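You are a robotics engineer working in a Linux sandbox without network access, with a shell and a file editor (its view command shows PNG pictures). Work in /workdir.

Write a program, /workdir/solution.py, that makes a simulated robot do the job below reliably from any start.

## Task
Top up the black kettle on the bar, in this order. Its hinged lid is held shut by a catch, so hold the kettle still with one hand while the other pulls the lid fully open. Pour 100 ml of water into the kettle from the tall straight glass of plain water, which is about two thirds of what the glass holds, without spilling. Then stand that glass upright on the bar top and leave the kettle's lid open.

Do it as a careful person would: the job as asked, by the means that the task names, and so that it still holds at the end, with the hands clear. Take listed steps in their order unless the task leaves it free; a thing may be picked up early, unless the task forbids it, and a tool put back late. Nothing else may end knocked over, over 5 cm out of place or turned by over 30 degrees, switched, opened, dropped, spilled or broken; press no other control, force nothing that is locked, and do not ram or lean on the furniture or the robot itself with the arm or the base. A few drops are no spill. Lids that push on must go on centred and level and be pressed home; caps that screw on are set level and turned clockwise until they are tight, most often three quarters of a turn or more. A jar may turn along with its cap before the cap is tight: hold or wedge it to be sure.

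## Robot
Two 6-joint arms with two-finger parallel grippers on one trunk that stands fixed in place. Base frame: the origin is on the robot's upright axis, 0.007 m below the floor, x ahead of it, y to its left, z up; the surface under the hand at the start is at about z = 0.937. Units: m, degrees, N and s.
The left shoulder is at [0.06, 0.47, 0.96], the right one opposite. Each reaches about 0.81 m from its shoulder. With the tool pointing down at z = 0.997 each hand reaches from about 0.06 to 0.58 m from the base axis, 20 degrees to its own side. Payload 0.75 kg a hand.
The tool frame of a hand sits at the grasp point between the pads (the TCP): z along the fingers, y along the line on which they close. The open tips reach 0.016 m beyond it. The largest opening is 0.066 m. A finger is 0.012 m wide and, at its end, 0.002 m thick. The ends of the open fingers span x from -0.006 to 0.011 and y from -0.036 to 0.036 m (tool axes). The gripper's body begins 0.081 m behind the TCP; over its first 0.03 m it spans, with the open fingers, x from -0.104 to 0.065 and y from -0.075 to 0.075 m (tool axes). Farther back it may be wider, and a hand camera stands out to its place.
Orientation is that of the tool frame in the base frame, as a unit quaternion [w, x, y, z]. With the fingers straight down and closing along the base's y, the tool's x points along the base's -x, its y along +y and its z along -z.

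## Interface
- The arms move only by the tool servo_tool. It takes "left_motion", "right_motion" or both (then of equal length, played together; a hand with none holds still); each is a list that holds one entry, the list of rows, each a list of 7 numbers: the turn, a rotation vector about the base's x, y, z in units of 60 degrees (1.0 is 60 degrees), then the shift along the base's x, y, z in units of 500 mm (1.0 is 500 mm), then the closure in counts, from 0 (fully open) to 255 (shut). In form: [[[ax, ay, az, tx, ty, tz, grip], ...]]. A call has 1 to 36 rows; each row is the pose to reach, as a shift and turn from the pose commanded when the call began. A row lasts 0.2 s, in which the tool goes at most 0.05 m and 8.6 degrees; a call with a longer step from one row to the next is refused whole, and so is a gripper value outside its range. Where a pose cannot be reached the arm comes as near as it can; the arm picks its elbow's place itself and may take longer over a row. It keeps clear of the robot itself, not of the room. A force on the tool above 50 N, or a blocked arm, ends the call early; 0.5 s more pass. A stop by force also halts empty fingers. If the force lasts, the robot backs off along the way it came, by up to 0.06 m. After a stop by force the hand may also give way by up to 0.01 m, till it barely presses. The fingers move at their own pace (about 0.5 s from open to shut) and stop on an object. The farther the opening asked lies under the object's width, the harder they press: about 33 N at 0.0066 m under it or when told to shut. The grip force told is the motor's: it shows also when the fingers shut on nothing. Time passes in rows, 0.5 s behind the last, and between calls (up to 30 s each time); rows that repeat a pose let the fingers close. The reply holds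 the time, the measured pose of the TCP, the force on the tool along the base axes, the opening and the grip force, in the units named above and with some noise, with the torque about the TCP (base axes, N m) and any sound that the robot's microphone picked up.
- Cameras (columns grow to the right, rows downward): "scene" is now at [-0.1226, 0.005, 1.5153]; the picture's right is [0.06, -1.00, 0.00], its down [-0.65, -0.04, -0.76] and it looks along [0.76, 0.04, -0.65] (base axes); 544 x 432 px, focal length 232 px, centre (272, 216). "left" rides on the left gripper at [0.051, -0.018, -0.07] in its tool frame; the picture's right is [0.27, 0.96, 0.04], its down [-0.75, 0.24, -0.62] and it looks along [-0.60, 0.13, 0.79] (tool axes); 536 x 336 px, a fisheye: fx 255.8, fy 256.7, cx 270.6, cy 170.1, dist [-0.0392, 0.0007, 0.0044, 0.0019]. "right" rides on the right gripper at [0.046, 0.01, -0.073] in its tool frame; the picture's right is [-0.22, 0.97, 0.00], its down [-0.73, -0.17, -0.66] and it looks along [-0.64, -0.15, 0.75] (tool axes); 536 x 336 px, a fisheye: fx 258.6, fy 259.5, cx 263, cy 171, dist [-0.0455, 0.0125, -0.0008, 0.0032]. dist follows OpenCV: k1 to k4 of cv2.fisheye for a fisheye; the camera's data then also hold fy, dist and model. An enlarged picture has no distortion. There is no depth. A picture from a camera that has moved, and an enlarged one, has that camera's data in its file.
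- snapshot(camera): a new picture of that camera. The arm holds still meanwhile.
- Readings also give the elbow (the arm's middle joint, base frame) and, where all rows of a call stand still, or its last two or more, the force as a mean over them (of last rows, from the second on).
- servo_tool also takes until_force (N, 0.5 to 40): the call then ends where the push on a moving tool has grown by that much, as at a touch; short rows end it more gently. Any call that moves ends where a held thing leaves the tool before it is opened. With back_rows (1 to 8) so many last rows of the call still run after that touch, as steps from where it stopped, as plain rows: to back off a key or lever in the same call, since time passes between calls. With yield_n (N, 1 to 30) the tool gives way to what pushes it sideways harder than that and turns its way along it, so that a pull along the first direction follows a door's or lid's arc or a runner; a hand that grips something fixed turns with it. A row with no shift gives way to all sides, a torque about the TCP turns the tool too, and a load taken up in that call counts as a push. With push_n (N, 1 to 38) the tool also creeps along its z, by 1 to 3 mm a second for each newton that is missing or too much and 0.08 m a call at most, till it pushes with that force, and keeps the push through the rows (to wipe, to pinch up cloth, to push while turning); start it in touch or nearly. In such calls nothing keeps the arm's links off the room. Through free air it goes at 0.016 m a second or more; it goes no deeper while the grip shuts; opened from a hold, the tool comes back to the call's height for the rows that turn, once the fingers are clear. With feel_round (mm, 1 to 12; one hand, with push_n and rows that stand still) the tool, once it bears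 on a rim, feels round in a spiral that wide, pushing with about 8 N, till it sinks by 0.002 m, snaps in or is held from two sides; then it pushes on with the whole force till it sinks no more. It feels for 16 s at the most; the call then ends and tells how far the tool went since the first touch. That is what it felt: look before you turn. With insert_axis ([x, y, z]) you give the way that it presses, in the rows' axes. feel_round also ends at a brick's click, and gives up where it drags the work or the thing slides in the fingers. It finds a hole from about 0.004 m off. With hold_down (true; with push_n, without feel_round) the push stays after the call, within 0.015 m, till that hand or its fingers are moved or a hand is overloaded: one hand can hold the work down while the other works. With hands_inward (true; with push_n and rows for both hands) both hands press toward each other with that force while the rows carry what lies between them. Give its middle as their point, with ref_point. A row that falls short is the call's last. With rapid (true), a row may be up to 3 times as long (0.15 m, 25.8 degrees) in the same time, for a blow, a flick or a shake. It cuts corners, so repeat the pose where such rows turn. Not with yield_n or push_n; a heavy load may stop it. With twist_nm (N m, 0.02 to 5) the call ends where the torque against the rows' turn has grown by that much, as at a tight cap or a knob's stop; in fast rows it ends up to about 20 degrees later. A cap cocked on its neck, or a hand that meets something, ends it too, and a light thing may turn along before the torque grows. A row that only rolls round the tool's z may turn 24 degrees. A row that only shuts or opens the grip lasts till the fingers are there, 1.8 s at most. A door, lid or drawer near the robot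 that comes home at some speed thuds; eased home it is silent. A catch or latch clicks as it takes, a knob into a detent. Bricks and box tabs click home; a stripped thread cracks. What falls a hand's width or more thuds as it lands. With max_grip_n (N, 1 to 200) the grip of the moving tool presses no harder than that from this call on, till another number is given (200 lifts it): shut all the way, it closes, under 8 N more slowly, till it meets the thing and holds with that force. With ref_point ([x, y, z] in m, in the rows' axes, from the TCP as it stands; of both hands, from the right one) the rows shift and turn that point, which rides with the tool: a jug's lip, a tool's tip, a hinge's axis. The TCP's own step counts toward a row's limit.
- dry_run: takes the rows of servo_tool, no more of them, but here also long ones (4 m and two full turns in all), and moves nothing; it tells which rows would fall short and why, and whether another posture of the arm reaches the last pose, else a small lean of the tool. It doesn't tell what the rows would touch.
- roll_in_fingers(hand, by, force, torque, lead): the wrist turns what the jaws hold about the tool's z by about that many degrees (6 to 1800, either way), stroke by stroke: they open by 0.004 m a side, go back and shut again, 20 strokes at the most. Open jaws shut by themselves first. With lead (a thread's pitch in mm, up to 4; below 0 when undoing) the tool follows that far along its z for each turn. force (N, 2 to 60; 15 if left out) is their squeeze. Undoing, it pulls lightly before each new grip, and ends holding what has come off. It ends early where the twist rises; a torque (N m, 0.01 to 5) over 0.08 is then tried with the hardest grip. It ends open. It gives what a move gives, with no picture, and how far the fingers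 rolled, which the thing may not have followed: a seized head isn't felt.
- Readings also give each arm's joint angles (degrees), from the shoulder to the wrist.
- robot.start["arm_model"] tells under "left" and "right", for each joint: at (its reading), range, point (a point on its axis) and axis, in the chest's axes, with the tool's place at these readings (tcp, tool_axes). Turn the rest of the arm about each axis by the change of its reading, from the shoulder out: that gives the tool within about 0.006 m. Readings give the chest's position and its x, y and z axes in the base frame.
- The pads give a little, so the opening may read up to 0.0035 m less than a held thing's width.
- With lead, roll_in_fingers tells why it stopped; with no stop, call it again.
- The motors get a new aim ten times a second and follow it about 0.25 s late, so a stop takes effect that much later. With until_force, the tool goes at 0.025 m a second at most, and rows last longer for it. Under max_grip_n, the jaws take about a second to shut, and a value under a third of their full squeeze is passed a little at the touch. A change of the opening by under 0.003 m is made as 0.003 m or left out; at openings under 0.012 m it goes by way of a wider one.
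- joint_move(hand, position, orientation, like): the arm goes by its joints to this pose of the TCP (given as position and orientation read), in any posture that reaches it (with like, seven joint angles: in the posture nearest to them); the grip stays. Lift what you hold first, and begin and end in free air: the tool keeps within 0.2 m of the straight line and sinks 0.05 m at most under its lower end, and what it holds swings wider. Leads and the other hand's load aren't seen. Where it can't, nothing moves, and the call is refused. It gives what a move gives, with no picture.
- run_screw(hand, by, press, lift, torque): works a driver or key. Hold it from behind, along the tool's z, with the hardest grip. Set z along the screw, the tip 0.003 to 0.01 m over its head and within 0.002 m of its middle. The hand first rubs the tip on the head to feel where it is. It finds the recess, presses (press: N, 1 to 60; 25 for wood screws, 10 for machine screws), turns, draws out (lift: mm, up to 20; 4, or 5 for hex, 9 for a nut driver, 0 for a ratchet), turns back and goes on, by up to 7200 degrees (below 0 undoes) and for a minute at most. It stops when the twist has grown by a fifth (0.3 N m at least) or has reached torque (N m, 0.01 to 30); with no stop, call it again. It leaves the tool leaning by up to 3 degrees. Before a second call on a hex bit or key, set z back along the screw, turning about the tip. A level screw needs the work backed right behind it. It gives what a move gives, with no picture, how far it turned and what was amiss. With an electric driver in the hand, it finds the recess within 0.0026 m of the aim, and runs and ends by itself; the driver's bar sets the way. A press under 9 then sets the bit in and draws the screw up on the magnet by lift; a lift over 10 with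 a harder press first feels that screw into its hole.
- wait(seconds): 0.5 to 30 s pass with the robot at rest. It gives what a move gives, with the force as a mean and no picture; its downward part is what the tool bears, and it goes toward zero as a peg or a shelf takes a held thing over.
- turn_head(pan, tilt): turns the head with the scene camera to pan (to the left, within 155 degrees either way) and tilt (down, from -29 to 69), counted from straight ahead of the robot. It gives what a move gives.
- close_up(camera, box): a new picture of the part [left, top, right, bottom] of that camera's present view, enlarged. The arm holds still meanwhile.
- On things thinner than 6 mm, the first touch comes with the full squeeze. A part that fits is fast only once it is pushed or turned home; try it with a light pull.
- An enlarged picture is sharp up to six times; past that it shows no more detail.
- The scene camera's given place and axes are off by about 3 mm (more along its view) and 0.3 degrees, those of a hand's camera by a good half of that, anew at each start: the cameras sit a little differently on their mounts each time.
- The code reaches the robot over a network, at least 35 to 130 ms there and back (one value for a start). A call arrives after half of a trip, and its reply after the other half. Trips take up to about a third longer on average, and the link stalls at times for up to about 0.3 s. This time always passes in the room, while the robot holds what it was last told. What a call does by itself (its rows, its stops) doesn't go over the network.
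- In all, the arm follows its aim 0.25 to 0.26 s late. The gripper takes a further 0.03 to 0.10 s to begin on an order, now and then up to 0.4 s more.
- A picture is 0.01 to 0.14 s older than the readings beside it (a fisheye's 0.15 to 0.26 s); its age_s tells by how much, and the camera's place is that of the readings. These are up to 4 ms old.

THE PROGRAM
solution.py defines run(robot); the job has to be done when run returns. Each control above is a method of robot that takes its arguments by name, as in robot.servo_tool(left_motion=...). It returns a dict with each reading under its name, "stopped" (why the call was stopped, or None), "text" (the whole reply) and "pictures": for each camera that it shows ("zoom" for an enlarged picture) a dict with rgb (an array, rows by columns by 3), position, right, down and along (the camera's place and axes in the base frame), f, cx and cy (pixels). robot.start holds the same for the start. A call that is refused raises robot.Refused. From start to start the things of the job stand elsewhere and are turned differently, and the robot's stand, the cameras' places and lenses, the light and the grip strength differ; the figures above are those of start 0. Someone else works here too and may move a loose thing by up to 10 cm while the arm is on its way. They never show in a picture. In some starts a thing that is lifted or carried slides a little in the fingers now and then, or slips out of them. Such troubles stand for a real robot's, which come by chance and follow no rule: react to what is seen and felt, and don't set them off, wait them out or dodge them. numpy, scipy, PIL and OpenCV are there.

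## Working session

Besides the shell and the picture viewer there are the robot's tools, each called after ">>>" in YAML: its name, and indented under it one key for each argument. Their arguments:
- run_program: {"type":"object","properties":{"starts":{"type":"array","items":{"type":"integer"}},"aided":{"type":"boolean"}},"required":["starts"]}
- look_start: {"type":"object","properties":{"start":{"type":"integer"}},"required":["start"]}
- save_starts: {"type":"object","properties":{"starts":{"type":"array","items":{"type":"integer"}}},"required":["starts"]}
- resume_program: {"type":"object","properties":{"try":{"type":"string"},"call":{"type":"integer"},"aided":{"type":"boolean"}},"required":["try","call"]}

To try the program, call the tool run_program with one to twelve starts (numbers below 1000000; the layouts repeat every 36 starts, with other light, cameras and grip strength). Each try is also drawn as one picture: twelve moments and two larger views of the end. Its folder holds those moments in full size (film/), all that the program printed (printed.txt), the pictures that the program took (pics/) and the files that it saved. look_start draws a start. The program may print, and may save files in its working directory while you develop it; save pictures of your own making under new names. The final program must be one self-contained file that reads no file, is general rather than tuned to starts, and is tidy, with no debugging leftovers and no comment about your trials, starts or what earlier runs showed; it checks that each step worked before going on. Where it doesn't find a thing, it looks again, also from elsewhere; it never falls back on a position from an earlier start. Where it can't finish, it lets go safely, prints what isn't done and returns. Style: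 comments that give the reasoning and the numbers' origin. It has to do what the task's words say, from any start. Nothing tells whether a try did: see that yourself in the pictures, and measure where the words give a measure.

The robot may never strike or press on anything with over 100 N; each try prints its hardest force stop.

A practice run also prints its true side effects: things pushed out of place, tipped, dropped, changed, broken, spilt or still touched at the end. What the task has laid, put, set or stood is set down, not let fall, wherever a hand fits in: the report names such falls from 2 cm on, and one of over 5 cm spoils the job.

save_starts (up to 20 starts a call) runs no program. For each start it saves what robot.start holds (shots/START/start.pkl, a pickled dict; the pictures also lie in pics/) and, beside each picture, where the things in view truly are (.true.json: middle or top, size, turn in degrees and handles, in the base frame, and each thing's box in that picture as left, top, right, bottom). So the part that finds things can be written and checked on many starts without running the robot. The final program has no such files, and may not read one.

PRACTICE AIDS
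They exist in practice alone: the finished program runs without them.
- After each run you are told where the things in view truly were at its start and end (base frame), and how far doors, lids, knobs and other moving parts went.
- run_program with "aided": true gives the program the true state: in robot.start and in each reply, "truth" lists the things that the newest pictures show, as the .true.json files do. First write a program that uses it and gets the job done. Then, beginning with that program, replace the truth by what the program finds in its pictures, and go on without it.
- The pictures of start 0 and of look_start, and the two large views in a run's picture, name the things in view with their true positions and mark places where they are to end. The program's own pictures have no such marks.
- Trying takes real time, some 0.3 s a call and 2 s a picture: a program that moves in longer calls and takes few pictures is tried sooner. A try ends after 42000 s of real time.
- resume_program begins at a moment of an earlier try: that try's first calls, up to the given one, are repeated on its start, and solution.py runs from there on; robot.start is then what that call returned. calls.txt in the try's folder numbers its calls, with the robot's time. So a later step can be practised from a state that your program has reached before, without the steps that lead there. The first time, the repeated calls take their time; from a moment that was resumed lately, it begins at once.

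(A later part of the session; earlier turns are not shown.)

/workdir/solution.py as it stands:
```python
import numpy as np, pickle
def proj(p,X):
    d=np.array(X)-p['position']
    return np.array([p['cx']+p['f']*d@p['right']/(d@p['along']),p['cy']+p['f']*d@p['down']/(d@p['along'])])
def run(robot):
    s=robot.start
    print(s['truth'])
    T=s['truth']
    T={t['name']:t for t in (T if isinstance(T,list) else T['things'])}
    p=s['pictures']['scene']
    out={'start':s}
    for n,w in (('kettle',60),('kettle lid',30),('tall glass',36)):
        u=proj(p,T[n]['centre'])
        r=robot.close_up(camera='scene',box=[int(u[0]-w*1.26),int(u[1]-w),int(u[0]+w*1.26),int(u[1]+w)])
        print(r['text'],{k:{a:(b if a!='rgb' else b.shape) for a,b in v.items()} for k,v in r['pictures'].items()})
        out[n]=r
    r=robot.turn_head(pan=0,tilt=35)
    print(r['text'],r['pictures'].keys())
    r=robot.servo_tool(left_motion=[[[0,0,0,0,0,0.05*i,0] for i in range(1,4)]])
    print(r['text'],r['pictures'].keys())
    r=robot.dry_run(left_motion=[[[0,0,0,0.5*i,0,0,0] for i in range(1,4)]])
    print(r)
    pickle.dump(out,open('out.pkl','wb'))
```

>>> run_program:
  starts: [7,8,2]
  aided: true

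```text
start 7: the program ran to its end; ended at 3 s after 6 calls; force stops 0; side effects: none; picture: runs/004_start7/film.png
truly, at the start (base frame, m): kettle middle [0.393, -0.128, 1.036], turned 94.0 degrees; kettle lid middle [0.395, -0.156, 1.137], turned to -0.0 degrees (shut 0.0, open 82.0); tall glass middle [0.5, 0.089, 1.013], turned -133.0 degrees; bar top top [0.635, -0.025, 0.938], turned -86.0 degrees; light switch rocker middle [0.548, -0.792, 1.301], turned to 7.0 degrees (shut -7.0, open 7.0)
truly, at the end (base frame, m): kettle middle [0.393, -0.128, 1.036], turned 94.0 degrees; kettle lid middle [0.395, -0.156, 1.137], turned to -0.0 degrees (shut 0.0, open 82.0); tall glass middle [0.5, 0.089, 1.013], turned -133.0 degrees; bar top top [0.635, -0.025, 0.938], turned -86.0 degrees; light switch rocker middle [0.548, -0.792, 1.301], turned to 7.0 degrees (shut -7.0, open 7.0)
truly, parts that move: kettle lid turns from 0 (shut) to 82 (open) degrees: -0 at the start, -0 to -0 on the way, -0 at the end; light switch rocker turns from -7 (shut) to 7 (open) degrees: 7 at the start, 7 to 7 on the way, 7 at the end
right_orientation: [-0.004, 0.002, 1.0, -0.001]
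right_contact_force: [-2.1, -0.5, -2.8]
right_ft_torque: [0.07, -0.29, 0.02]
right_finger_gap: 0.066
right_finger_force: 0.1
right_joint angles: [0.0, -19.3, 0.0, 90.9, -0.1, 108.8, 0.1]
right_elbow: [0.0169, -0.47, 1.263]
chest position: [-0.0001, 0.0, 0.9599]
chest axes: [[1.0, 0.0, 0.0], [0.0, 1.0, 0.0], [0.0, 0.0, 1.0]]
head pan, tilt: [0.1, 35.1] dict_keys([])
time: 2.4
left_position: [0.2983, 0.4698, 1.2332]
left_orientation: [-0.004, 0.001, 1.0, 0.0]
left_contact_force: [-8.8, 1.2, -14.6]
left_ft_torque: [0.01, -0.31, -0.04]
left_finger_gap: 0.066
left_finger_force: 0.0
left_joint angles: [0.0, -12.9, 0.0, 69.0, 0.0, 124.4, -0.1]
left_elbow: [0.0511, 0.4702, 1.2661]
right_position: [0.3006, -0.4704, 1.1576]
right_orientation: [-0.004, 0.002, 1.0, -0.001]
right_contact_force: [-1.4, -0.3, -3.0]
right_ft_torque: [0.05, -0.28, 0.01]
right_finger_gap: 0.066
right_finger_force: 0.1
right_joint angles: [0.0, -19.3, 0.0, 90.9, -0.1, 108.8, 0.1]
right_elbow: [0.0169, -0.47, 1.263]
left joints allow a turn about the tool's z of: [170.0, -170.0]
chest position: [-0.0001, 0.0, 0.9599]
chest axes: [[1.0, 0.0, 0.0], [0.0, 1.0, 0.0], [0.0, 0.0, 1.0]]
head pan, tilt: [0.1, 35.1] dict_keys([])
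{'stopped': None, 'text': 'left hand would fall short: row 1, 2, 3 (row 1: joint 5 at its end (1 is at the shoulder); short by 0.175 m and 0.0 degrees; no clear posture reaches the last pose from here)', 'left hand would fall short': 'row 1, 2, 3 (row 1: joint 5 at its end (1 is at the shoulder); short by 0.175 m and 0.0 degrees; no clear posture reaches the last pose from here)', 'truth': [{'name': 'kettle', 'centre': [0.393, -0.128, 1.036], 'size': [0.219, 0.156, 0.196], 'yaw': 94.0, 'tilt': 0, 'foot_top_z': [0.938, 1.134], 'handles': [[0.386, -0.035, 1.051]]}, {'name': 'kettle lid', 'centre': [0.395, -0.156, 1.137], 'handles': [[0.397, -0.172, 1.16]], 'moves': 'turns', 'axis': [-1.0, -0.08, 0.0], 'pivot': [0.391, -0.098, 1.137], 'now': -0.0, 'shut_open': [0.0, 82.0]}, {'name': 'tall glass', 'centre': [0.5, 0.089, 1.013], 'size': [0.064, 0.062, 0.15], 'yaw': -133.0, 'tilt': 0, 'foot_top_z': [0.938, 1.088]}, {'name': 'bar top', 'top': [0.635, -0.025, 0.938], 'size': [1.21, 0.745], 'yaw': -86.0}, {'name': 'light switch rocker', 'centre': [0.548, -0.792, 1.301], 'handles': [[0.549, -0.792, 1.281]], 'moves': 'turns', 'axis': [0.06, -1.0, 0.0], 'pivot': [0.55, -0.792, 1.301], 'now': 7.0, 'shut_open': [-7.0, 7.0]}], 'pictures': {}}

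start 8: the program ran to its end; ended at 3 s after 6 calls; force stops 0; side effects: none; picture: runs/004_start8/film.png
truly, at the start (base frame, m): kettle middle [0.435, -0.081, 1.034], turned -109.0 degrees; kettle lid middle [0.445, -0.055, 1.135], turned to -0.0 degrees (shut 0.0, open 82.0); tall glass middle [0.578, 0.142, 1.012], turned 79.0 degrees; bar top top [0.723, -0.096, 0.937], turned -89.0 degrees; kettle switch middle [0.336, -0.072, 0.959], turned to -0.0 degrees (shut 0.0, open 14.0)
truly, at the end (base frame, m): kettle middle [0.435, -0.081, 1.034], turned -109.0 degrees; kettle lid middle [0.445, -0.055, 1.135], turned to -0.0 degrees (shut 0.0, open 82.0); tall glass middle [0.578, 0.142, 1.012], turned 79.0 degrees; bar top top [0.723, -0.096, 0.937], turned -89.0 degrees; kettle switch middle [0.336, -0.072, 0.959], turned to -0.0 degrees (shut 0.0, open 14.0)
truly, parts that move: kettle lid turns from 0 (shut) to 82 (open) degrees: -0 at the start, -0 to -0 on the way, -0 at the end; kettle switch turns from 0 (shut) to 14 (open) degrees: -0 at the start, -0 to -0 on the way, -0 at the end
3]
right_orientation: [-0.005, -0.002, 1.0, 0.001]
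right_contact_force: [-0.9, 2.0, -1.9]
right_ft_torque: [-0.07, -0.3, -0.04]
right_finger_gap: 0.0661
right_finger_force: 0.1
right_joint angles: [0.0, -19.3, 0.0, 91.0, 0.1, 108.9, -0.2]
right_elbow: [0.0169, -0.47, 1.263]
chest position: [0.0001, 0.0001, 0.96]
chest axes: [[1.0, 0.0, 0.0], [0.0, 1.0, 0.0], [0.0, 0.0, 1.0]]
head pan, tilt: [0.0, 35.1] dict_keys([])
time: 2.6
left_position: [0.298, 0.47, 1.2312]
left_orientation: [-0.005, -0.002, 1.0, 0.001]
left_contact_force: [-10.2, 1.7, -15.1]
left_ft_torque: [-0.06, -0.29, -0.05]
left_finger_gap: 0.0661
left_finger_force: 0.1
left_joint angles: [0.1, -13.2, 0.0, 69.8, -0.1, 124.1, 0.1]
left_elbow: [0.0499, 0.47, 1.2659]
right_position: [0.3, -0.4698, 1.1573]
right_orientation: [-0.005, -0.002, 1.0, 0.001]
right_contact_force: [-1.5, 1.4, -2.2]
right_ft_torque: [-0.1, -0.35, -0.1]
right_finger_gap: 0.0661
right_finger_force: 0.1
right_joint angles: [0.0, -19.3, 0.0, 91.0, 0.1, 108.9, -0.2]
right_elbow: [0.0169, -0.47, 1.263]
left joints allow a turn about the tool's z of: [170.0, -170.0]
chest position: [0.0001, 0.0001, 0.96]
chest axes: [[1.0, 0.0, 0.0], [0.0, 1.0, 0.0], [0.0, 0.0, 1.0]]
head pan, tilt: [0.0, 35.1] dict_keys([])
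{'stopped': None, 'text': 'left hand would fall short: row 1, 2, 3 (row 1: joint 5 at its end (1 is at the shoulder); short by 0.175 m and 0.0 degrees; no clear posture reaches the last pose from here)', 'left hand would fall short': 'row 1, 2, 3 (row 1: joint 5 at its end (1 is at the shoulder); short by 0.175 m and 0.0 degrees; no clear posture reaches the last pose from here)', 'truth': [{'name': 'kettle', 'centre': [0.435, -0.081, 1.034], 'size': [0.219, 0.156, 0.196], 'yaw': -109.0, 'tilt': 0, 'foot_top_z': [0.937, 1.132], 'handles': [[0.404, -0.169, 1.05]]}, {'name': 'kettle lid', 'centre': [0.445, -0.055, 1.135], 'handles': [[0.45, -0.039, 1.159]], 'moves': 'turns', 'axis': [0.94, -0.33, 0.0], 'pivot': [0.425, -0.109, 1.135], 'now': -0.0, 'shut_open': [0.0, 82.0]}, {'name': 'tall glass', 'centre': [0.578, 0.142, 1.012], 'size': [0.064, 0.062, 0.15], 'yaw': 79.0, 'tilt': 0, 'foot_top_z': [0.937, 1.087]}, {'name': 'bar top', 'top': [0.723, -0.096, 0.937], 'size': [1.21, 0.745], 'yaw': -89.0}, {'name': 'kettle switch', 'centre': [0.336, -0.072, 0.959], 'handles': [[0.331, -0.072, 0.963]], 'moves': 'turns', 'axis': [0.18, -0.98, 0.0], 'pivot': [0.374, -0.064, 0.959], 'now': -0.0, 'shut_open': [0.0, 14.0]}], 'pictures': {}}

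start 2: the program ran to its end; ended at 2 s after 6 calls; force stops 0; side effects: none; picture: runs/004_start2/film.png
truly, at the start (base frame, m): kettle middle [0.554, -0.169, 1.033], turned -1.0 degrees; kettle lid middle [0.526, -0.168, 1.134], turned to -0.0 degrees (shut 0.0, open 82.0); tall glass middle [0.701, 0.122, 1.01], turned -41.0 degrees
truly, at the end (base frame, m): kettle middle [0.554, -0.169, 1.033], turned -1.0 degrees; kettle lid middle [0.526, -0.168, 1.134], turned to -0.0 degrees (shut 0.0, open 82.0); tall glass middle [0.701, 0.122, 1.01], turned -41.0 degrees
truly, parts that move: kettle lid turns from 0 (shut) to 82 (open) degrees: -0 at the start, -0 to -0 on the way, -0 at the end; kettle switch turns from 0 (shut) to 14 (open) degrees: -0 at the start, -0 to -0 on the way, -0 at the end
74]
left_orientation: [-0.004, 0.0, 1.0, 0.0]
left_contact_force: [0.1, 0.1, -0.6]
left_ft_torque: [-0.09, -0.27, -0.03]
left_finger_gap: 0.066
left_finger_force: 0.1
left_joint angles: [-0.1, -19.3, 0.0, 90.9, 0.0, 108.9, -0.2]
left_elbow: [0.017, 0.47, 1.2629]
right_position: [0.3002, -0.4704, 1.158]
right_orientation: [-0.004, 0.002, 1.0, -0.001]
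right_contact_force: [0.3, 1.2, -1.9]
right_ft_torque: [-0.03, -0.35, -0.03]
right_finger_gap: 0.066
right_finger_force: 0.1
right_joint angles: [0.0, -19.3, 0.0, 90.9, -0.1, 108.9, 0.1]
right_elbow: [0.0171, -0.4701, 1.263]
chest position: [-0.0001, 0.0001, 0.9599]
chest axes: [[1.0, 0.0, 0.0], [0.0, 1.0, 0.0], [0.0, 0.0, 1.0]]
head pan, tilt: [-0.1, 35.0] dict_keys([])
time: 2.4
left_position: [0.2989, 0.4705, 1.2315]
left_orientation: [-0.004, 0.001, 1.0, 0.0]
left_contact_force: [-9.0, -0.1, -14.4]
left_ft_torque: [-0.07, -0.27, -0.06]
left_finger_gap: 0.066
left_finger_force: 0.0
left_joint angles: [-0.2, -13.0, 0.0, 69.6, 0.0, 124.0, -0.3]
left_elbow: [0.05, 0.47, 1.266]
right_position: [0.3002, -0.4704, 1.158]
right_orientation: [-0.004, 0.002, 1.0, -0.001]
right_contact_force: [-1.2, 1.2, -0.9]
right_ft_torque: [-0.05, -0.29, 0.01]
right_finger_gap: 0.066
right_finger_force: 0.0
right_joint angles: [0.0, -19.3, 0.0, 90.9, -0.1, 108.9, 0.1]
right_elbow: [0.0171, -0.4701, 1.263]
left joints allow a turn about the tool's z of: [170.0, -170.0]
chest position: [-0.0001, 0.0001, 0.9599]
chest axes: [[1.0, 0.0, 0.0], [0.0, 1.0, 0.0], [0.0, 0.0, 1.0]]
head pan, tilt: [-0.1, 35.0] dict_keys([])
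{'stopped': None, 'text': 'left hand would fall short: row 1, 2, 3 (row 1: joint 5 at its end (1 is at the shoulder); short by 0.17 m and 0.0 degrees; no clear posture reaches the last pose from here)', 'left hand would fall short': 'row 1, 2, 3 (row 1: joint 5 at its end (1 is at the shoulder); short by 0.17 m and 0.0 degrees; no clear posture reaches the last pose from here)', 'truth': [{'name': 'kettle', 'centre': [0.554, -0.169, 1.033], 'size': [0.219, 0.156, 0.196], 'yaw': -1.0, 'tilt': 0, 'foot_top_z': [0.935, 1.131], 'handles': [[0.648, -0.17, 1.048]]}, {'name': 'kettle lid', 'centre': [0.526, -0.168, 1.134], 'handles': [[0.51, -0.168, 1.157]], 'moves': 'turns', 'axis': [0.02, 1.0, 0.0], 'pivot': [0.584, -0.169, 1.134], 'now': -0.0, 'shut_open': [0.0, 82.0]}, {'name': 'tall glass', 'centre': [0.701, 0.122, 1.01], 'size': [0.064, 0.062, 0.15], 'yaw': -41.0, 'tilt': 0, 'foot_top_z': [0.935, 1.085]}], 'pictures': {}}
```

```bash
cd /workdir; ls runs/004_start7 runs/004_start7/pics; cat runs/004_start7/calls.txt; cat runs/004_start7/pics/001*.json; python3 -c "
from PIL import Image
import glob
fs=[sorted(glob.glob(f'runs/004_start{s}/pics/*zoom*.png')) for s in (7,8,2)]
print(fs, Image.open(fs[0][0]).size)
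w,h=Image.open(fs[0][0]).size
im=Image.new('RGB',(w*3,h*3))
for j,r in enumerate(fs):
    for i,f in enumerate(r): im.paste(Image.open(f),(w*i,h*j))
im.save('pics/a.png')
"
```

```text
runs/004_start7:
calls.txt
film
film.png
out.pkl
pics
printed.txt
solution.py

runs/004_start7/pics:
000_left.json
000_left.png
000_right.json
000_right.png
000_scene.json
000_scene.png
001_zoom.json
001_zoom.png
002_zoom.json
002_zoom.png
003_zoom.json
003_zoom.png
1 0.1 s close_up
2 0.1 s close_up
3 0.2 s close_up
4 1.3 s turn_head
5 2.4 s servo_tool
6 2.5 s dry_run
{"position": [-0.1172, -0.0032, 1.5297], "right": [-0.0361, -0.9993, 0.0], "down": [-0.5179, 0.0187, -0.8552], "along": [0.8547, -0.0309, -0.5183], "f": 760.0, "cx": 158.6, "cy": 46.8, "age_s": 0.037}[['runs/004_start7/pics/001_zoom.png', 'runs/004_start7/pics/002_zoom.png', 'runs/004_start7/pics/003_zoom.png'], ['runs/004_start8/pics/001_zoom.png', 'runs/004_start8/pics/002_zoom.png', 'runs/004_start8/pics/003_zoom.png'], ['runs/004_start2/pics/001_zoom.png', 'runs/004_start2/pics/002_zoom.png', 'runs/004_start2/pics/003_zoom.png']] (544, 432)
```

View /workdir/pics/a.png

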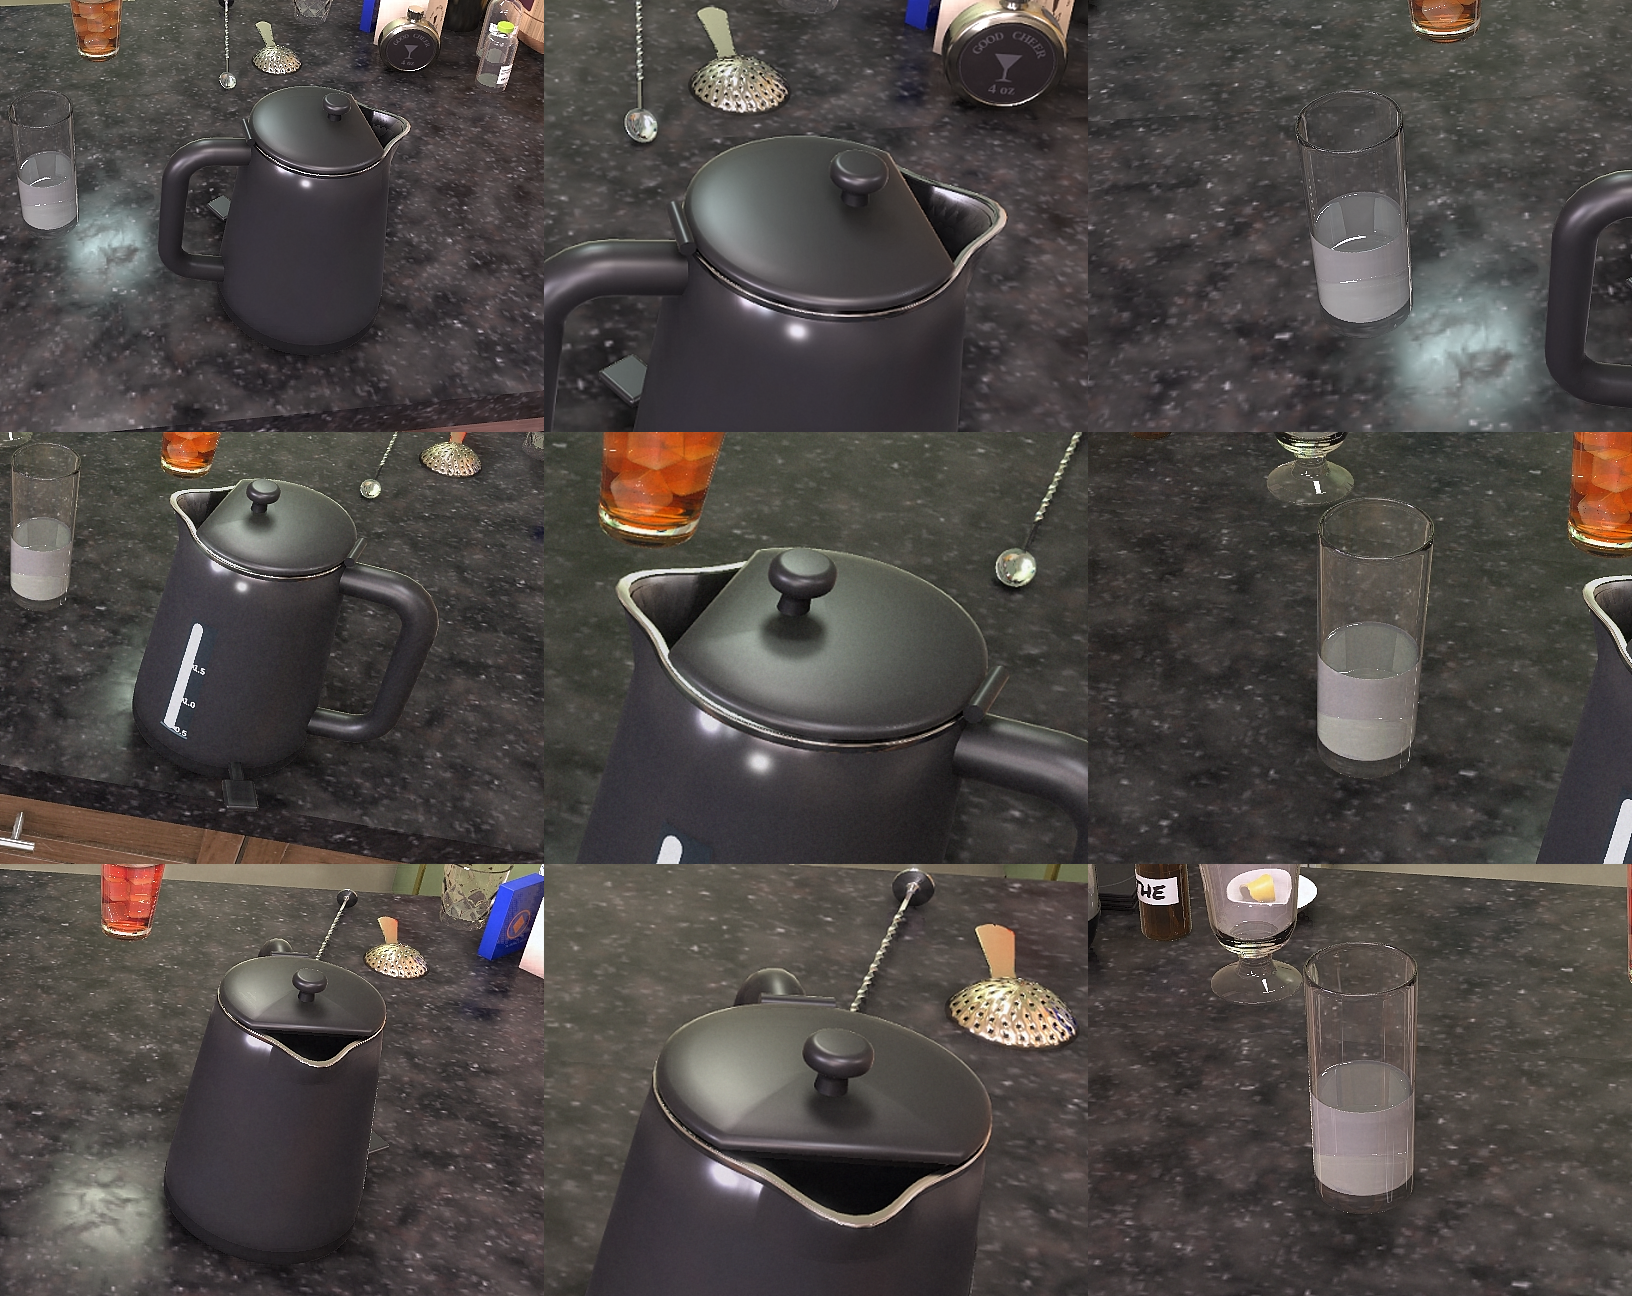

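```bash
cd /workdir; mkdir -p dev; cat > dev/kin.py <<'E'
import numpy as np
import cv2
from scipy.spatial.transform import Rotation

SIDE = {"left": -1.0, "right": 1.0}
UPPER, FORE, HAND, CRANK = 0.3059, 0.300, 0.1998, np.radians(11.25)
Q_MIN = np.radians([-175, -104, 2, -175, -105, -175])
Q_MAX = np.radians([175, 70, 178, 175, 126, 175])
def shoulder(hand): return np.array([0.06, -0.47*SIDE[hand], 0.96])
def rot(v): return Rotation.from_rotvec(v).as_matrix()
def rotvec(R): return Rotation.from_matrix(R).as_rotvec()
def rz(a): return rot([0,0,a])
def ry(a): return rot([0,a,0])
def rx(a): return rot([a,0,0])
def unit(v): v=np.asarray(v,float); return v/np.linalg.norm(v,axis=-1,keepdims=True)
def fk(hand,q):
    A=rz(q[0]); e=shoulder(hand)+A@ry(q[1]+CRANK)[:,2]*UPPER
    F=A@ry(q[1]+q[2]); w=e+F[:,2]*FORE
    R=F@rz(q[3])@ry(q[4])@rz(q[5])
    return w+R[:,2]*HAND,R,e,w
def wrap(a): return (a+np.pi)%(2*np.pi)-np.pi
def ik(hand,p,R):
    w=p-R[:,2]*HAND-shoulder(hand); d=np.linalg.norm(w)
    c=(d*d-UPPER**2-FORE**2)/(2*UPPER*FORE)
    if abs(c)>1: return []
    b=np.arccos(c); q0=np.arctan2(w[1],w[0])
    a=np.arctan2(np.hypot(w[0],w[1]),w[2])-np.arctan2(FORE*np.sin(b),UPPER+FORE*c)
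    q1=a-CRANK; q2=b+CRANK
    M=(rz(q0)@ry(q1+q2)).T@R
    q4=np.arccos(np.clip(M[2,2],-1,1)); q3=np.arctan2(M[1,2],M[0,2]); q5=np.arctan2(M[2,1],-M[2,0])
    out=[np.array([q0,q1,q2,q3,q4,q5]),np.array([q0,q1,q2,wrap(q3+np.pi),-q4,wrap(q5+np.pi)])]
    return [q for q in out if np.all(q>Q_MIN) and np.all(q<Q_MAX)]
def aim(az,pitch,roll=0):
    return rz(np.radians(az))@ry(np.radians(90+pitch))@rz(np.radians(roll))
class Bot:
    def __init__(s,robot):
        s.r=robot; s.last=robot.start; s.log=[]; s.truth={}
        s.note('start',robot.start)
        s.cmd={h:s.pose(h) for h in SIDE}; s.grip={h:0 for h in SIDE}
    def note(s,tag,r):
        if 'left_position' in r: s.last=r
        for t in r.get('truth',[]): s.truth[t['name']]=t
        s.log.append((tag,r)); return r
    def pose(s,h):
        w,x,y,z=s.last[h+'_orientation']
        return np.array(s.last[h+'_position']),Rotation.from_quat([x,y,z,w]).as_matrix()
    def q(s,h):
        a=np.radians(s.last[h+'_joint angles'])[[0,1,3,4,5,6]]
        a[[0,3,5]]*=SIDE[h]; return a
    def path(s,h,poses,grip=None,step=0.03,turn=6,hold=0,tag='move',**kw):
        if grip is not None: s.grip[h]=grip
        pts=[]; p0,R0=s.cmd[h]
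        for p,R in poses:
            p=np.array(p,float); v=rotvec(R@R0.T)
            n=max(1,int(np.ceil(max(np.linalg.norm(p-p0)/step,np.degrees(np.linalg.norm(v))/turn))))
            pts+=[(p0+(p-p0)*i/n,rot(v*i/n)@R0) for i in range(1,n+1)]; p0,R0=p,R
        pts+=[pts[-1]]*hold
        for i in range(0,len(pts),36):
            p0,R0=s.cmd[h]
            rows=[[*map(float,rotvec(R@R0.T)/np.radians(60)),*map(float,(p-p0)/0.5),s.grip[h]] for p,R in pts[i:i+36]]
            r=s.note(tag,s.r.servo_tool(**{h+'_motion':[rows]},**kw))
            s.cmd[h]=pts[i:i+36][-1]
            if r['stopped']:
                s.say(h,tag); s.cmd[h]=s.pose(h); return r
        s.say(h,tag); return r
    def go(s,h,p,R,**kw): return s.path(h,[(p,R)],**kw)
    def jump(s,h,p,R,q=None):
        p=np.array(p,float)
        if q is None: q=min(ik(h,p,R),key=lambda q:np.abs(q-s.q(h)).sum())
        a=np.degrees(q); a[[0,3,5]]*=SIDE[h]
        x,y,z,w=Rotation.from_matrix(R).as_quat()
        r=s.note('jump',s.r.joint_move(hand=h,position=p.tolist(),orientation=[w,x,y,z],like=[a[0],a[1],0,*a[2:]]))
        s.cmd[h]=(p,R); s.say(h,'jump'); return r
    def say(s,h,tag):
        p,R=s.pose(h); r=s.last
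        s.pr(len(s.log)-1,tag,h,'t',r['time'],'p',p,'err',np.round((p-s.cmd[h][0])*1e3,1),np.round(np.degrees(rotvec(R@s.cmd[h][1].T)),1),'F',r[h+'_contact_force'],'gap',r[h+'_finger_gap'],r[h+'_finger_force'],'q',np.round(np.degrees(s.q(h))),r['stopped'] or '',
          {k:v for k,v in r.items() if not k.startswith(('left_','right_','chest','head','left joints','right joints')) and k not in('time','text','pictures','truth','stopped')} or '')
    def pr(s,*a):
        with open('log.txt','a') as f: print(*a,file=f)
    def snap(s,c,tag='snap'):
        r=s.note(tag,s.r.snapshot(camera=c)); p=r['pictures'][c]
        if c=='scene': s.scene=p
        return p
    def zoom(s,X,z=6,tag='zoom'):
        p=s.scene; d=np.array(X)-p['position']
        u=np.array([p['cx']+p['f']*d@p['right']/(d@p['along']),p['cy']+p['f']*d@p['down']/(d@p['along'])])
        w=np.array([272,216])/z; u=np.clip(u,w,[544,432]-w)
        return s.note(tag,s.r.close_up(camera='scene',box=[int(round(x)) for x in (*(u-w),*(u+w))]))['pictures']['zoom']
    def save(s):
        import pickle; pickle.dump(s.log,open('log.pkl','wb'))
def run(robot):
    b=Bot(robot)
    try: main(b)
    finally: b.save()
E
cat > dev/t1.py <<'E'
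def main(b):
    b.note('head',b.r.turn_head(pan=0,tilt=35)); b.snap('scene')
    h='left'
    c=b.scene['position']
    P=np.array([0.33,0.02,1.17])
    v=unit(P+[0,0.09,0]-c); z=unit(np.cross(v,[0,0,1])); 
    y=v; x=np.cross(y,z); R=np.stack([x,y,z],1)
    b.jump(h,P,R)
    for roll in (0,90,-90):
        Rr=R@rz(np.radians(roll))
        b.jump(h,P,Rr)
        b.go(h,P,Rr,hold=2,grip=0)
        b.zoom(P-0.09*z,3,'g'); b.zoom(P-0.04*z,6,'g')
        if roll==90:
            b.snap('left')
            b.go(h,P,Rr,hold=2,grip=255); b.zoom(P-0.04*z,6,'g'); b.snap('left')
            for g in (200,128,64): b.go(h,P,Rr,hold=2,grip=g)
    R=aim(-30,20); P=np.array([0.5,0.2,1.1])
    b.jump(h,P,R)
    for d in ([0.1,0,0],[0.003,0,0],[0.003,0,0],[-0.003,0,0],[-0.003,0,0],[-0.003,0,0],[0,0.003,0],[0,0.003,0],[0,-0.003,0],[0,-0.003,0],[0,0,0.003],[0,0,0.003],[0,0,0.003],[0,0,0.003],[0,0,-0.003],[0,0,-0.003],[0,0,-0.003],[0,0,-0.003],[0,0,0.1],[0,0,-0.1]):
        P=P+d; b.go(h,P,R)
    b.note('w',b.r.wait(seconds=2)); b.say(h,'wait')
    for a in (1,1,1,-1,-1,-1,20):
        R=R@rz(np.radians(a)); b.go(h,P,R)
E
cat dev/kin.py dev/t1.py > solution.py
```

```text
(no output)
```

>>> run_program:
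  starts: [22]
  aided: true

```text
start 22: the program ran to its end; ended at 53 s after 51 calls; force stops 0; side effects: none; picture: runs/005_start22/film.png
truly, at the start (base frame, m): kettle middle [0.519, -0.524, 1.026], turned 93.0 degrees; kettle lid middle [0.52, -0.552, 1.127], turned to -0.0 degrees (shut 0.0, open 82.0); tall glass middle [0.706, -0.3, 1.003], turned 133.0 degrees; bar top top [0.642, -0.464, 0.928], turned -95.0 degrees; kettle switch middle [0.614, -0.495, 0.95], turned to -0.0 degrees (shut 0.0, open 14.0)
truly, at the end (base frame, m): kettle middle [0.519, -0.524, 1.026], turned 93.0 degrees; kettle lid middle [0.52, -0.552, 1.127], turned to -0.0 degrees (shut 0.0, open 82.0); tall glass middle [0.706, -0.3, 1.003], turned 133.0 degrees; bar top top [0.642, -0.464, 0.928], turned -95.0 degrees; kettle switch middle [0.614, -0.495, 0.95], turned to -0.0 degrees (shut 0.0, open 14.0); soda water bottle middle [0.894, 0.083, 1.068], turned -95.0 degrees; soda bottle cap middle [0.894, 0.083, 1.198], turned -95.0 degrees
truly, parts that move: kettle lid turns from 0 (shut) to 82 (open) degrees: -0 at the start, -0 to -0 on the way, -0 at the end; kettle switch turns from 0 (shut) to 14 (open) degrees: -0 at the start, -0 to -0 on the way, -0 at the end
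```

```bash
cd /workdir; cat runs/005_start22/log.txt | sed 's/ left t / /; s/ p \[[^]]*\]//' ; cat > mont.py <<'E'
import sys
from PIL import Image
# usage: mont.py out cols scale files...
out,cols,sc=sys.argv[1],int(sys.argv[2]),float(sys.argv[3]); fs=sys.argv[4:]
ims=[Image.open(f).convert('RGB') for f in fs]
w=int(max(i.size[0] for i in ims)*sc);h=int(max(i.size[1] for i in ims)*sc)
im=Image.new('RGB',(w*cols,h*((len(fs)+cols-1)//cols)))
for i,a in enumerate(ims): im.paste(a.resize((int(a.size[0]*sc),int(a.size[1]*sc)),Image.LANCZOS),(w*(i%cols),h*(i//cols)))
im.save(out)
E
python3 mont.py pics/a.png 3 1 $(ls runs/005_start22/pics/*.png | tail -9)
```

```text
3 jump 4.4 err [ 1.4  0.4 -0.4] [0.1 0.1 0.1] F [2.9, -0.6, 6.2] gap 0.066 0.0 q [ -49.   -1.  109. -120.   32.   87.]  
4 jump 5.1 err [ 1.5  0.4 -0.5] [0.1 0.1 0.1] F [2.6, -0.3, 6.0] gap 0.066 0.0 q [ -49.   -1.  109. -120.   32.   87.]  
5 move 6.3 err [ 1.5  0.4 -0.5] [0.1 0.1 0.1] F [3.3, 0.0, 6.4] gap 0.066 0.1 q [ -49.   -1.  109. -120.   32.   87.]  
8 jump 10.7 err [-0.2 -1.2 -2. ] [0.3 0.1 0.1] F [-1.5, -1.5, 6.9] gap 0.066 0.0 q [-49.  -1. 109.  59. -32.  -2.]  
9 move 11.8 err [-0.2 -1.2 -1.9] [0.3 0.  0.2] F [1.4, -2.7, 7.4] gap 0.066 0.1 q [-49.  -1. 109.  59. -32.  -2.]  
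13 move 13.5 err [-0.1 -1.  -2. ] [ 0.2 -0.2  0.2] F [0.5, -2.8, 6.3] gap 0.0 23.5 q [-49.  -1. 109.  59. -32.  -2.]  
16 move 15.4 err [-0.1 -1.  -2.1] [ 0.2 -0.2  0.1] F [1.6, -0.9, -1.8] gap 0.014 0.1 q [-49.  -1. 109.  59. -32.  -2.]  
17 move 16.8 err [-0.2 -1.  -2.1] [ 0.3 -0.2  0.1] F [0.8, -0.6, -1.2] gap 0.033 0.0 q [-49.  -1. 109.  59. -32.  -2.]  
18 move 18.1 err [-0.2 -1.1 -2.2] [ 0.3 -0.2  0.1] F [1.7, -1.2, -0.3] gap 0.049 0.0 q [-49.  -1. 109.  59. -32.  -2.]  
19 jump 22.4 err [ 2.6  0.4 -1.8] [ 0.3 -0.   0.6] F [0.5, -2.0, 6.2] gap 0.049 0.0 q [ -49.   -1.  109. -121.   32.   -2.]  
20 move 24.1 err [ 2.7  0.4 -1.7] [ 0.3 -0.1  0.6] F [2.0, -2.6, 1.3] gap 0.066 0.0 q [ -49.   -1.  109. -121.   32.   -2.]  
23 jump 26.6 err [  3.1  -4.8 -17.8] [0.8 1.4 0. ] F [14.4, -9.6, -2.3] gap 0.066 0.1 q [ -33.   -1.  111. -116.   -3.  115.]  
24 move 28.2 err [-65.3  -2.5  -8.8] [0.8 0.4 0.6] F [-12.6, 9.1, -3.1] gap 0.066 0.1 q [ -30.    3.  105. -161.   -3.  161.]  {'left hand out of reach, approached as far as the arm can': 'row 2 (row 2: joint 4, 6 at its end (1 is at the shoulder); short by 0.013 m and 0.0 degrees)'}
25 move 29.0 err [-65.7  -3.   -8.3] [0.5 0.6 0.7] F [-13.7, 9.6, -4.0] gap 0.066 0.1 q [ -30.    4.  104. -168.   -3.  168.]  
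26 move 29.7 err [-65.6  -3.4  -9.2] [0.6 0.7 0.6] F [-14.8, 8.9, -5.0] gap 0.066 0.0 q [ -30.    4.  104. -173.   -3.  173.]  
27 move 30.5 err [-62.6  -3.6  -9.3] [0.5 0.9 0.6] F [-2.1, -0.1, -0.2] gap 0.066 0.0 q [ -30.    4.  104. -174.   -3.  174.]  
28 move 31.4 err [-60.6  -3.  -12. ] [0.5 1.2 0.6] F [8.2, -5.3, 5.5] gap 0.066 0.1 q [ -30.    4.  104. -173.   -3.  173.]  
29 move 32.1 err [-59.   -1.8 -16.8] [0.9 1.6 0.9] F [11.5, -6.8, 3.1] gap 0.066 0.0 q [ -30.    4.  105. -171.   -3.  171.]  
30 move 32.9 err [-59.7  -4.4 -19.3] [1.  1.7 0.7] F [13.5, -8.2, 3.6] gap 0.066 0.1 q [ -30.    4.  105. -170.   -3.  170.]  
31 move 33.6 err [-60.3  -6.4 -22.8] [1.2 2.1 0.6] F [15.7, -10.8, 1.4] gap 0.066 0.1 q [ -30.    4.  106. -173.   -3.  173.]  
32 move 34.4 err [-60.4  -3.4 -22.9] [1.2 2.1 0.8] F [8.9, -4.0, -2.8] gap 0.066 0.0 q [ -30.    4.  106. -174.   -3.  174.]  
33 move 35.1 err [-60.5  -0.7 -22.9] [1.2 2.1 0.7] F [3.2, -0.4, -4.9] gap 0.066 0.0 q [ -30.    4.  106. -172.   -3.  172.]  
34 move 35.9 err [-61.5  -1.7 -26.3] [1.2 2.4 0.7] F [-0.6, 4.2, -9.8] gap 0.066 0.1 q [ -30.    4.  106. -169.   -3.  169.]  
35 move 36.8 err [-60.8  -1.5 -27.5] [1.4 2.5 0.7] F [-1.2, 2.5, -10.2] gap 0.066 0.1 q [ -30.    4.  105. -170.   -4.  170.]  
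36 move 37.5 err [-60.7  -1.7 -29.6] [1.5 2.6 0.7] F [-0.5, 0.6, -9.8] gap 0.066 0.1 q [ -30.    4.  105. -171.   -4.  171.]  
37 move 38.3 err [-59.6  -2.2 -29.7] [1.5 2.6 0.7] F [-1.2, 0.2, -11.7] gap 0.066 0.1 q [ -30.    4.  104. -173.   -5.  173.]  
38 move 39.0 err [-59.5  -2.5 -25.9] [1.4 2.5 0.7] F [3.6, -0.9, -4.1] gap 0.066 0.2 q [ -30.    4.  104. -173.   -5.  173.]  
39 move 39.8 err [-59.1  -3.2 -21.4] [1.2 2.1 0.7] F [8.8, -5.1, -0.5] gap 0.066 0.2 q [ -30.    4.  104. -173.   -4.  173.]  
40 move 40.5 err [-59.2  -3.6 -18.4] [1.  1.7 0.5] F [12.9, -9.2, 3.5] gap 0.066 0.0 q [ -30.    4.  104. -172.   -4.  172.]  
41 move 41.3 err [-59.9  -3.5 -16.9] [0.9 1.6 0.6] F [11.2, -7.5, 3.8] gap 0.066 0.2 q [ -30.    4.  105. -171.   -3.  171.]  
42 move 42.8 err [-55.8  -4.6 -30.2] [1.7 2.4 1.2] F [1.0, 1.6, -10.3] gap 0.066 0.1 q [ -30.    2.   90. -176.  -21.  176.]  
43 move 44.1 err [-63.7  -2.2  -2.2] [0.2 0.3 0.4] F [1.5, -2.2, 7.0] gap 0.066 0.1 q [ -30.    2.  105. -170.   -3.  170.]  
44 wait 46.6 err [-63.8  -2.   -2.9] [0.3 0.3 0.4] F [1.3, -2.9, 8.0] gap 0.066 0.1 q [ -30.    2.  105. -170.   -3.  170.]  
45 move 47.6 err [-63.7  -1.6  -3.2] [0.  0.5 0.7] F [1.2, -1.5, 7.4] gap 0.066 0.1 q [ -30.    2.  105. -168.   -3.  169.]  
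46 move 48.4 err [-64.   -2.   -3.4] [0.1 0.3 0.6] F [0.5, -2.9, 7.5] gap 0.066 0.1 q [ -30.    2.  105. -168.   -3.  170.]  
47 move 49.2 err [-63.3  -1.5  -4.1] [0.1 0.4 0.8] F [-1.5, -0.1, 4.2] gap 0.066 0.0 q [ -30.    3.  105. -166.   -3.  169.]  
48 move 50.0 err [-63.5  -1.8  -4.2] [0.3 0.3 0.5] F [0.7, -2.3, 7.4] gap 0.066 0.0 q [ -30.    3.  105. -167.   -3.  169.]  
49 move 50.9 err [-63.6  -2.   -4.6] [0.4 0.3 0.3] F [-1.3, -0.9, 5.3] gap 0.066 0.1 q [ -30.    3.  105. -169.   -3.  170.]  
50 move 51.7 err [-63.4  -1.8  -4.5] [0.6 0.2 0.4] F [-2.8, 1.1, 2.5] gap 0.066 0.1 q [ -30.    3.  105. -170.   -3.  170.]  
51 move 53.0 err [-62.6  -0.9  -3.9] [-0.2  0.3  1.1] F [-0.5, -2.6, 6.1] gap 0.066 0.0 q [ -30.    3.  105. -157.   -2.  176.]  
```

View /workdir/pics/a.png

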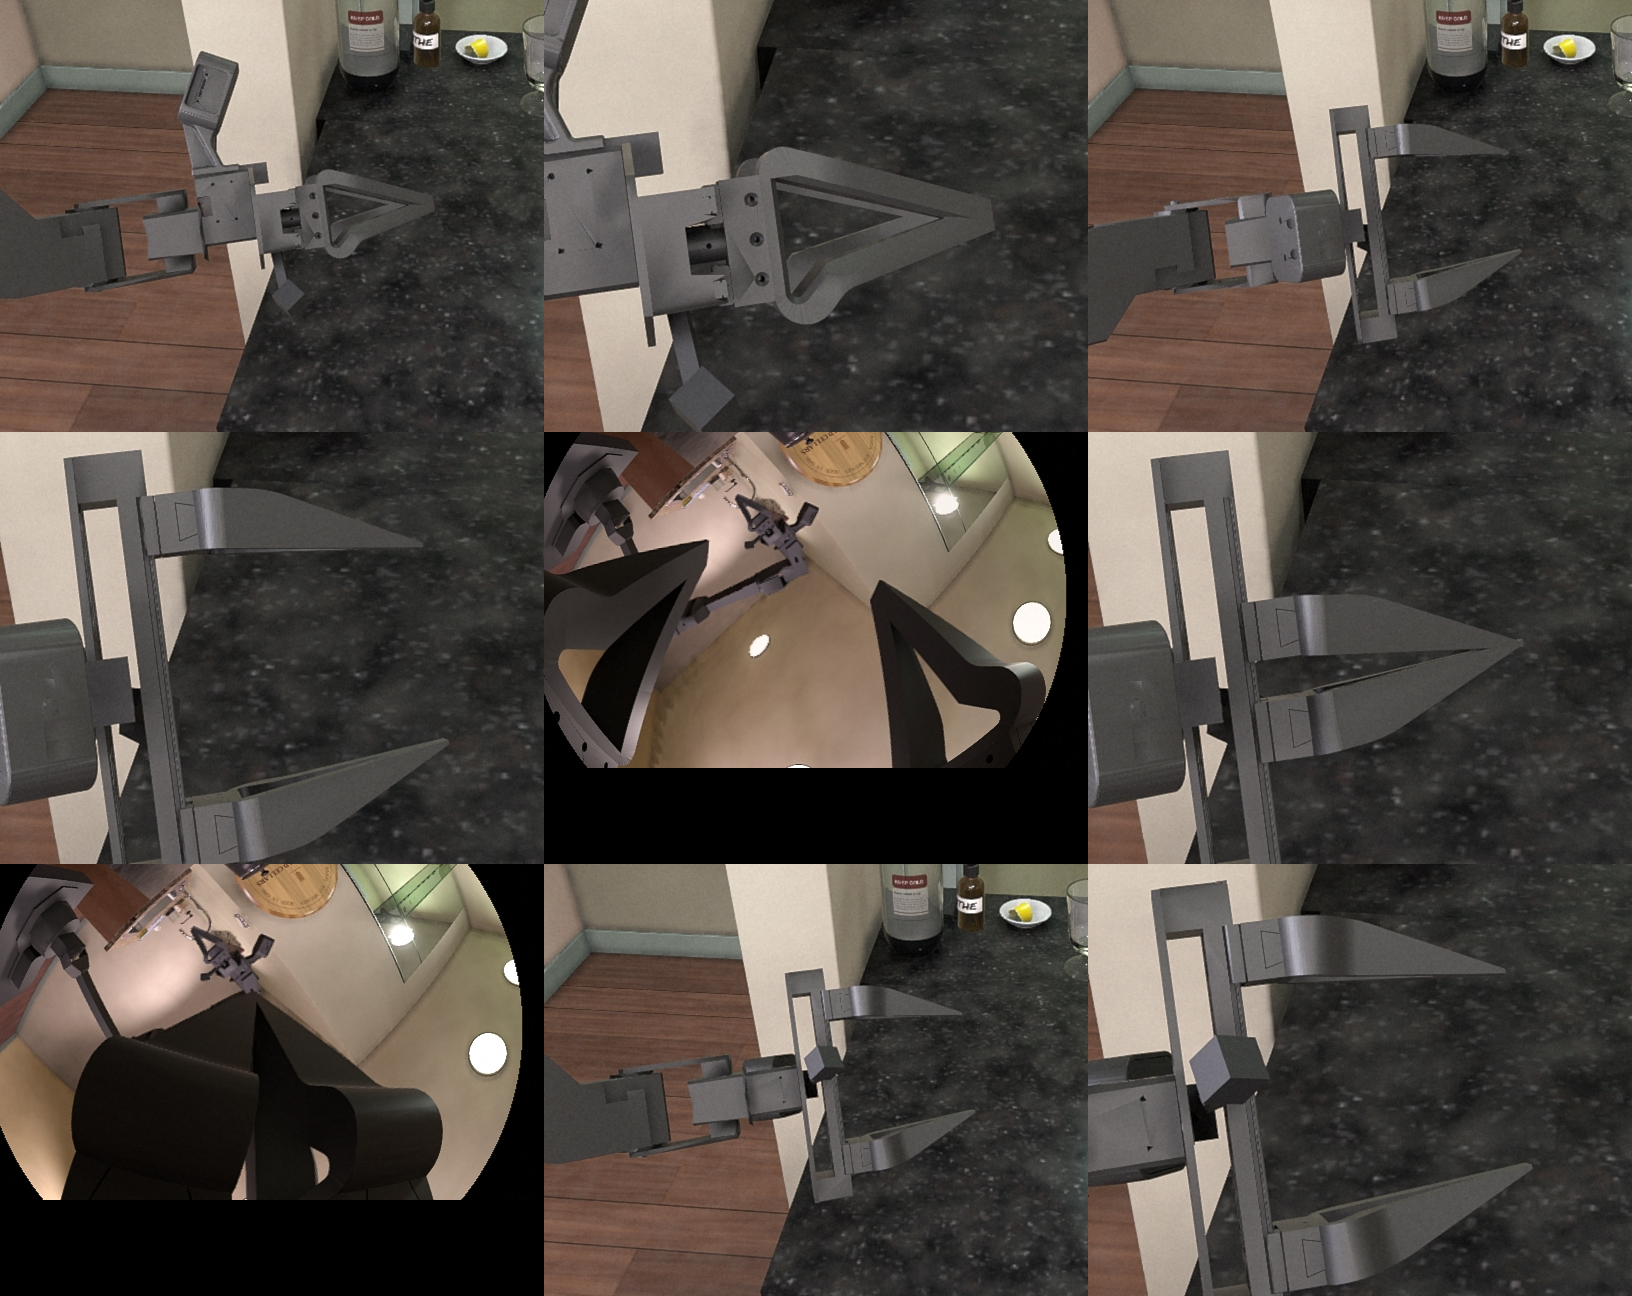

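```bash
cd /workdir; cat > tab2.py <<'E'
import json,numpy as np
for s in range(36):
    T={}
    for c in ['left','right','scene']:
        for t in json.load(open(f'shots/{s}/pics/000_{c}.true.json'))['things']: T[t['name']]=t
    if 'bar top' not in T: continue
    b=T['bar top']; a=np.radians(b['yaw']+90); c=np.array(b['top'])
    R=np.array([[np.cos(a),np.sin(a),0],[-np.sin(a),np.cos(a),0],[0,0,1]])
    print(s,b['top'],b['yaw']+90,' '.join(f"{n[:9]}{np.round(R@(np.array(t['centre'])-c),2)[:2]}" for n,t in T.items() if 'centre' in t and n not in('kettle lid','kettle switch') and 'drawer' not in n))
E
python3 tab2.py; ls runs/005_start22/film
```

```text
1 [0.709, -0.053, 0.928] -4.0 kettle[-0.16 -0.05] tall glas[-0.13  0.14] light swi[-0.14 -0.76]
3 [0.635, 0.004, 0.93] -4.0 kettle[-0.25 -0.11] tall glas[-0.05  0.3 ] green bot[ 0.08 -0.53] hip flask[ 0.08 -0.43] green-cap[ 0.08 -0.53] round hip[ 0.08 -0.43]
5 [0.702, -0.064, 0.935] -3.0 kettle[-0.13 -0.12] tall glas[-0.23  0.16]
6 [0.732, 0.009, 0.928] 5.0 kettle[-0.23 -0.11] tall glas[-0.13  0.11]
7 [0.635, -0.025, 0.938] 4.0 kettle[-0.25 -0.09] tall glas[-0.13  0.12] light swi[-0.14 -0.76]
8 [0.723, -0.096, 0.937] 1.0 kettle[-0.29  0.02] tall glas[-0.14  0.24]
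9 [0.722, -0.037, 0.939] 7.0 kettle[-0.18 -0.18] tall glas[0.03 0.18]
10 [0.645, 0.024, 0.924] 4.0 kettle[-0.18 -0.13] tall glas[0.01 0.26]
11 [0.678, -0.039, 0.932] -5.0 kettle[-0.22 -0.02] tall glas[-0.07  0.23]
12 [0.74, 0.001, 0.923] 6.0 kettle[-0.17 -0.13] tall glas[-0.16  0.09]
13 [0.668, -0.086, 0.924] -4.0 kettle[-0.13 -0.06] tall glas[-0.21  0.17] light swi[-0.13 -0.76] hip flask[ 0.07 -0.44]
15 [0.679, 0.054, 0.931] 6.0 kettle[-0.24 -0.09] tall glas[0.06 0.13]
16 [0.762, -0.069, 0.939] 0.0 kettle[-0.26  0.05] tall glas[-0.07  0.17]
17 [0.654, 0.098, 0.937] -5.0 kettle[-0.15 -0.14] tall glas[-0.18  0.06] light swi[-0.14 -0.76] hip flask[ 0.08 -0.42]
18 [0.781, 0.019, 0.924] -6.0 kettle[-0.19 -0.22] tall glas[-0.12  0.28] light swi[-0.13 -0.76]
19 [0.651, 0.189, 0.923] 3.0 kettle[-0.24 -0.17] tall glas[-0.22  0.21] light swi[-0.13 -0.76]
22 [0.642, -0.464, 0.928] -5.0 kettle[-0.12 -0.07] tall glas[0.05 0.17]
26 [0.659, 0.157, 0.926] -1.0 kettle[-0.17 -0.17] tall glas[-0.13  0.29] light swi[-0.13 -0.76]
28 [0.76, 0.086, 0.92] -3.0 kettle[-0.27 -0.17] tall glas[-0.08  0.2 ] light swi[-0.14 -0.76]
29 [0.635, 0.071, 0.938] 1.0 kettle[-0.25 -0.16] tall glas[-0.07  0.08] light swi[-0.13 -0.76] hip flask[ 0.07 -0.43]
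30 [0.686, 0.189, 0.937] -1.0 kettle[-0.16 -0.16] tall glas[-0.14  0.05] light swi[-0.14 -0.76] plug[-0.2 -1. ]
31 [0.647, 0.121, 0.934] -2.0 kettle[-0.22 -0.2 ] tall glas[-0.02  0.07] light swi[-0.14 -0.76] green bot[ 0.09 -0.51]
32 [0.692, 0.018, 0.923] 2.0 kettle[-0.17 -0.04] tall glas[-0.15  0.27]
33 [0.638, 0.115, 0.922] -4.0 kettle[-0.29 -0.19] tall glas[-0.07  0.04] light swi[-0.13 -0.76] hip flask[ 0.08 -0.46] round hip[ 0.08 -0.46]
34 [0.677, 0.088, 0.921] -1.0 kettle[-0.23 -0.12] tall glas[-0.05  0.22] light swi[-0.13 -0.76]
35 [0.618, 0.022, 0.922] 0.0 kettle[-0.21 -0.11] tall glas[0.05 0.16] green bot[ 0.08 -0.51] green-cap[ 0.08 -0.51]
00_0s.png
01_1s.png
02_6s.png
03_12s.png
04_18s.png
05_24s.png
06_30s.png
07_35s.png
08_41s.png
09_47s.png
10_52s.png
11_53s.png
```

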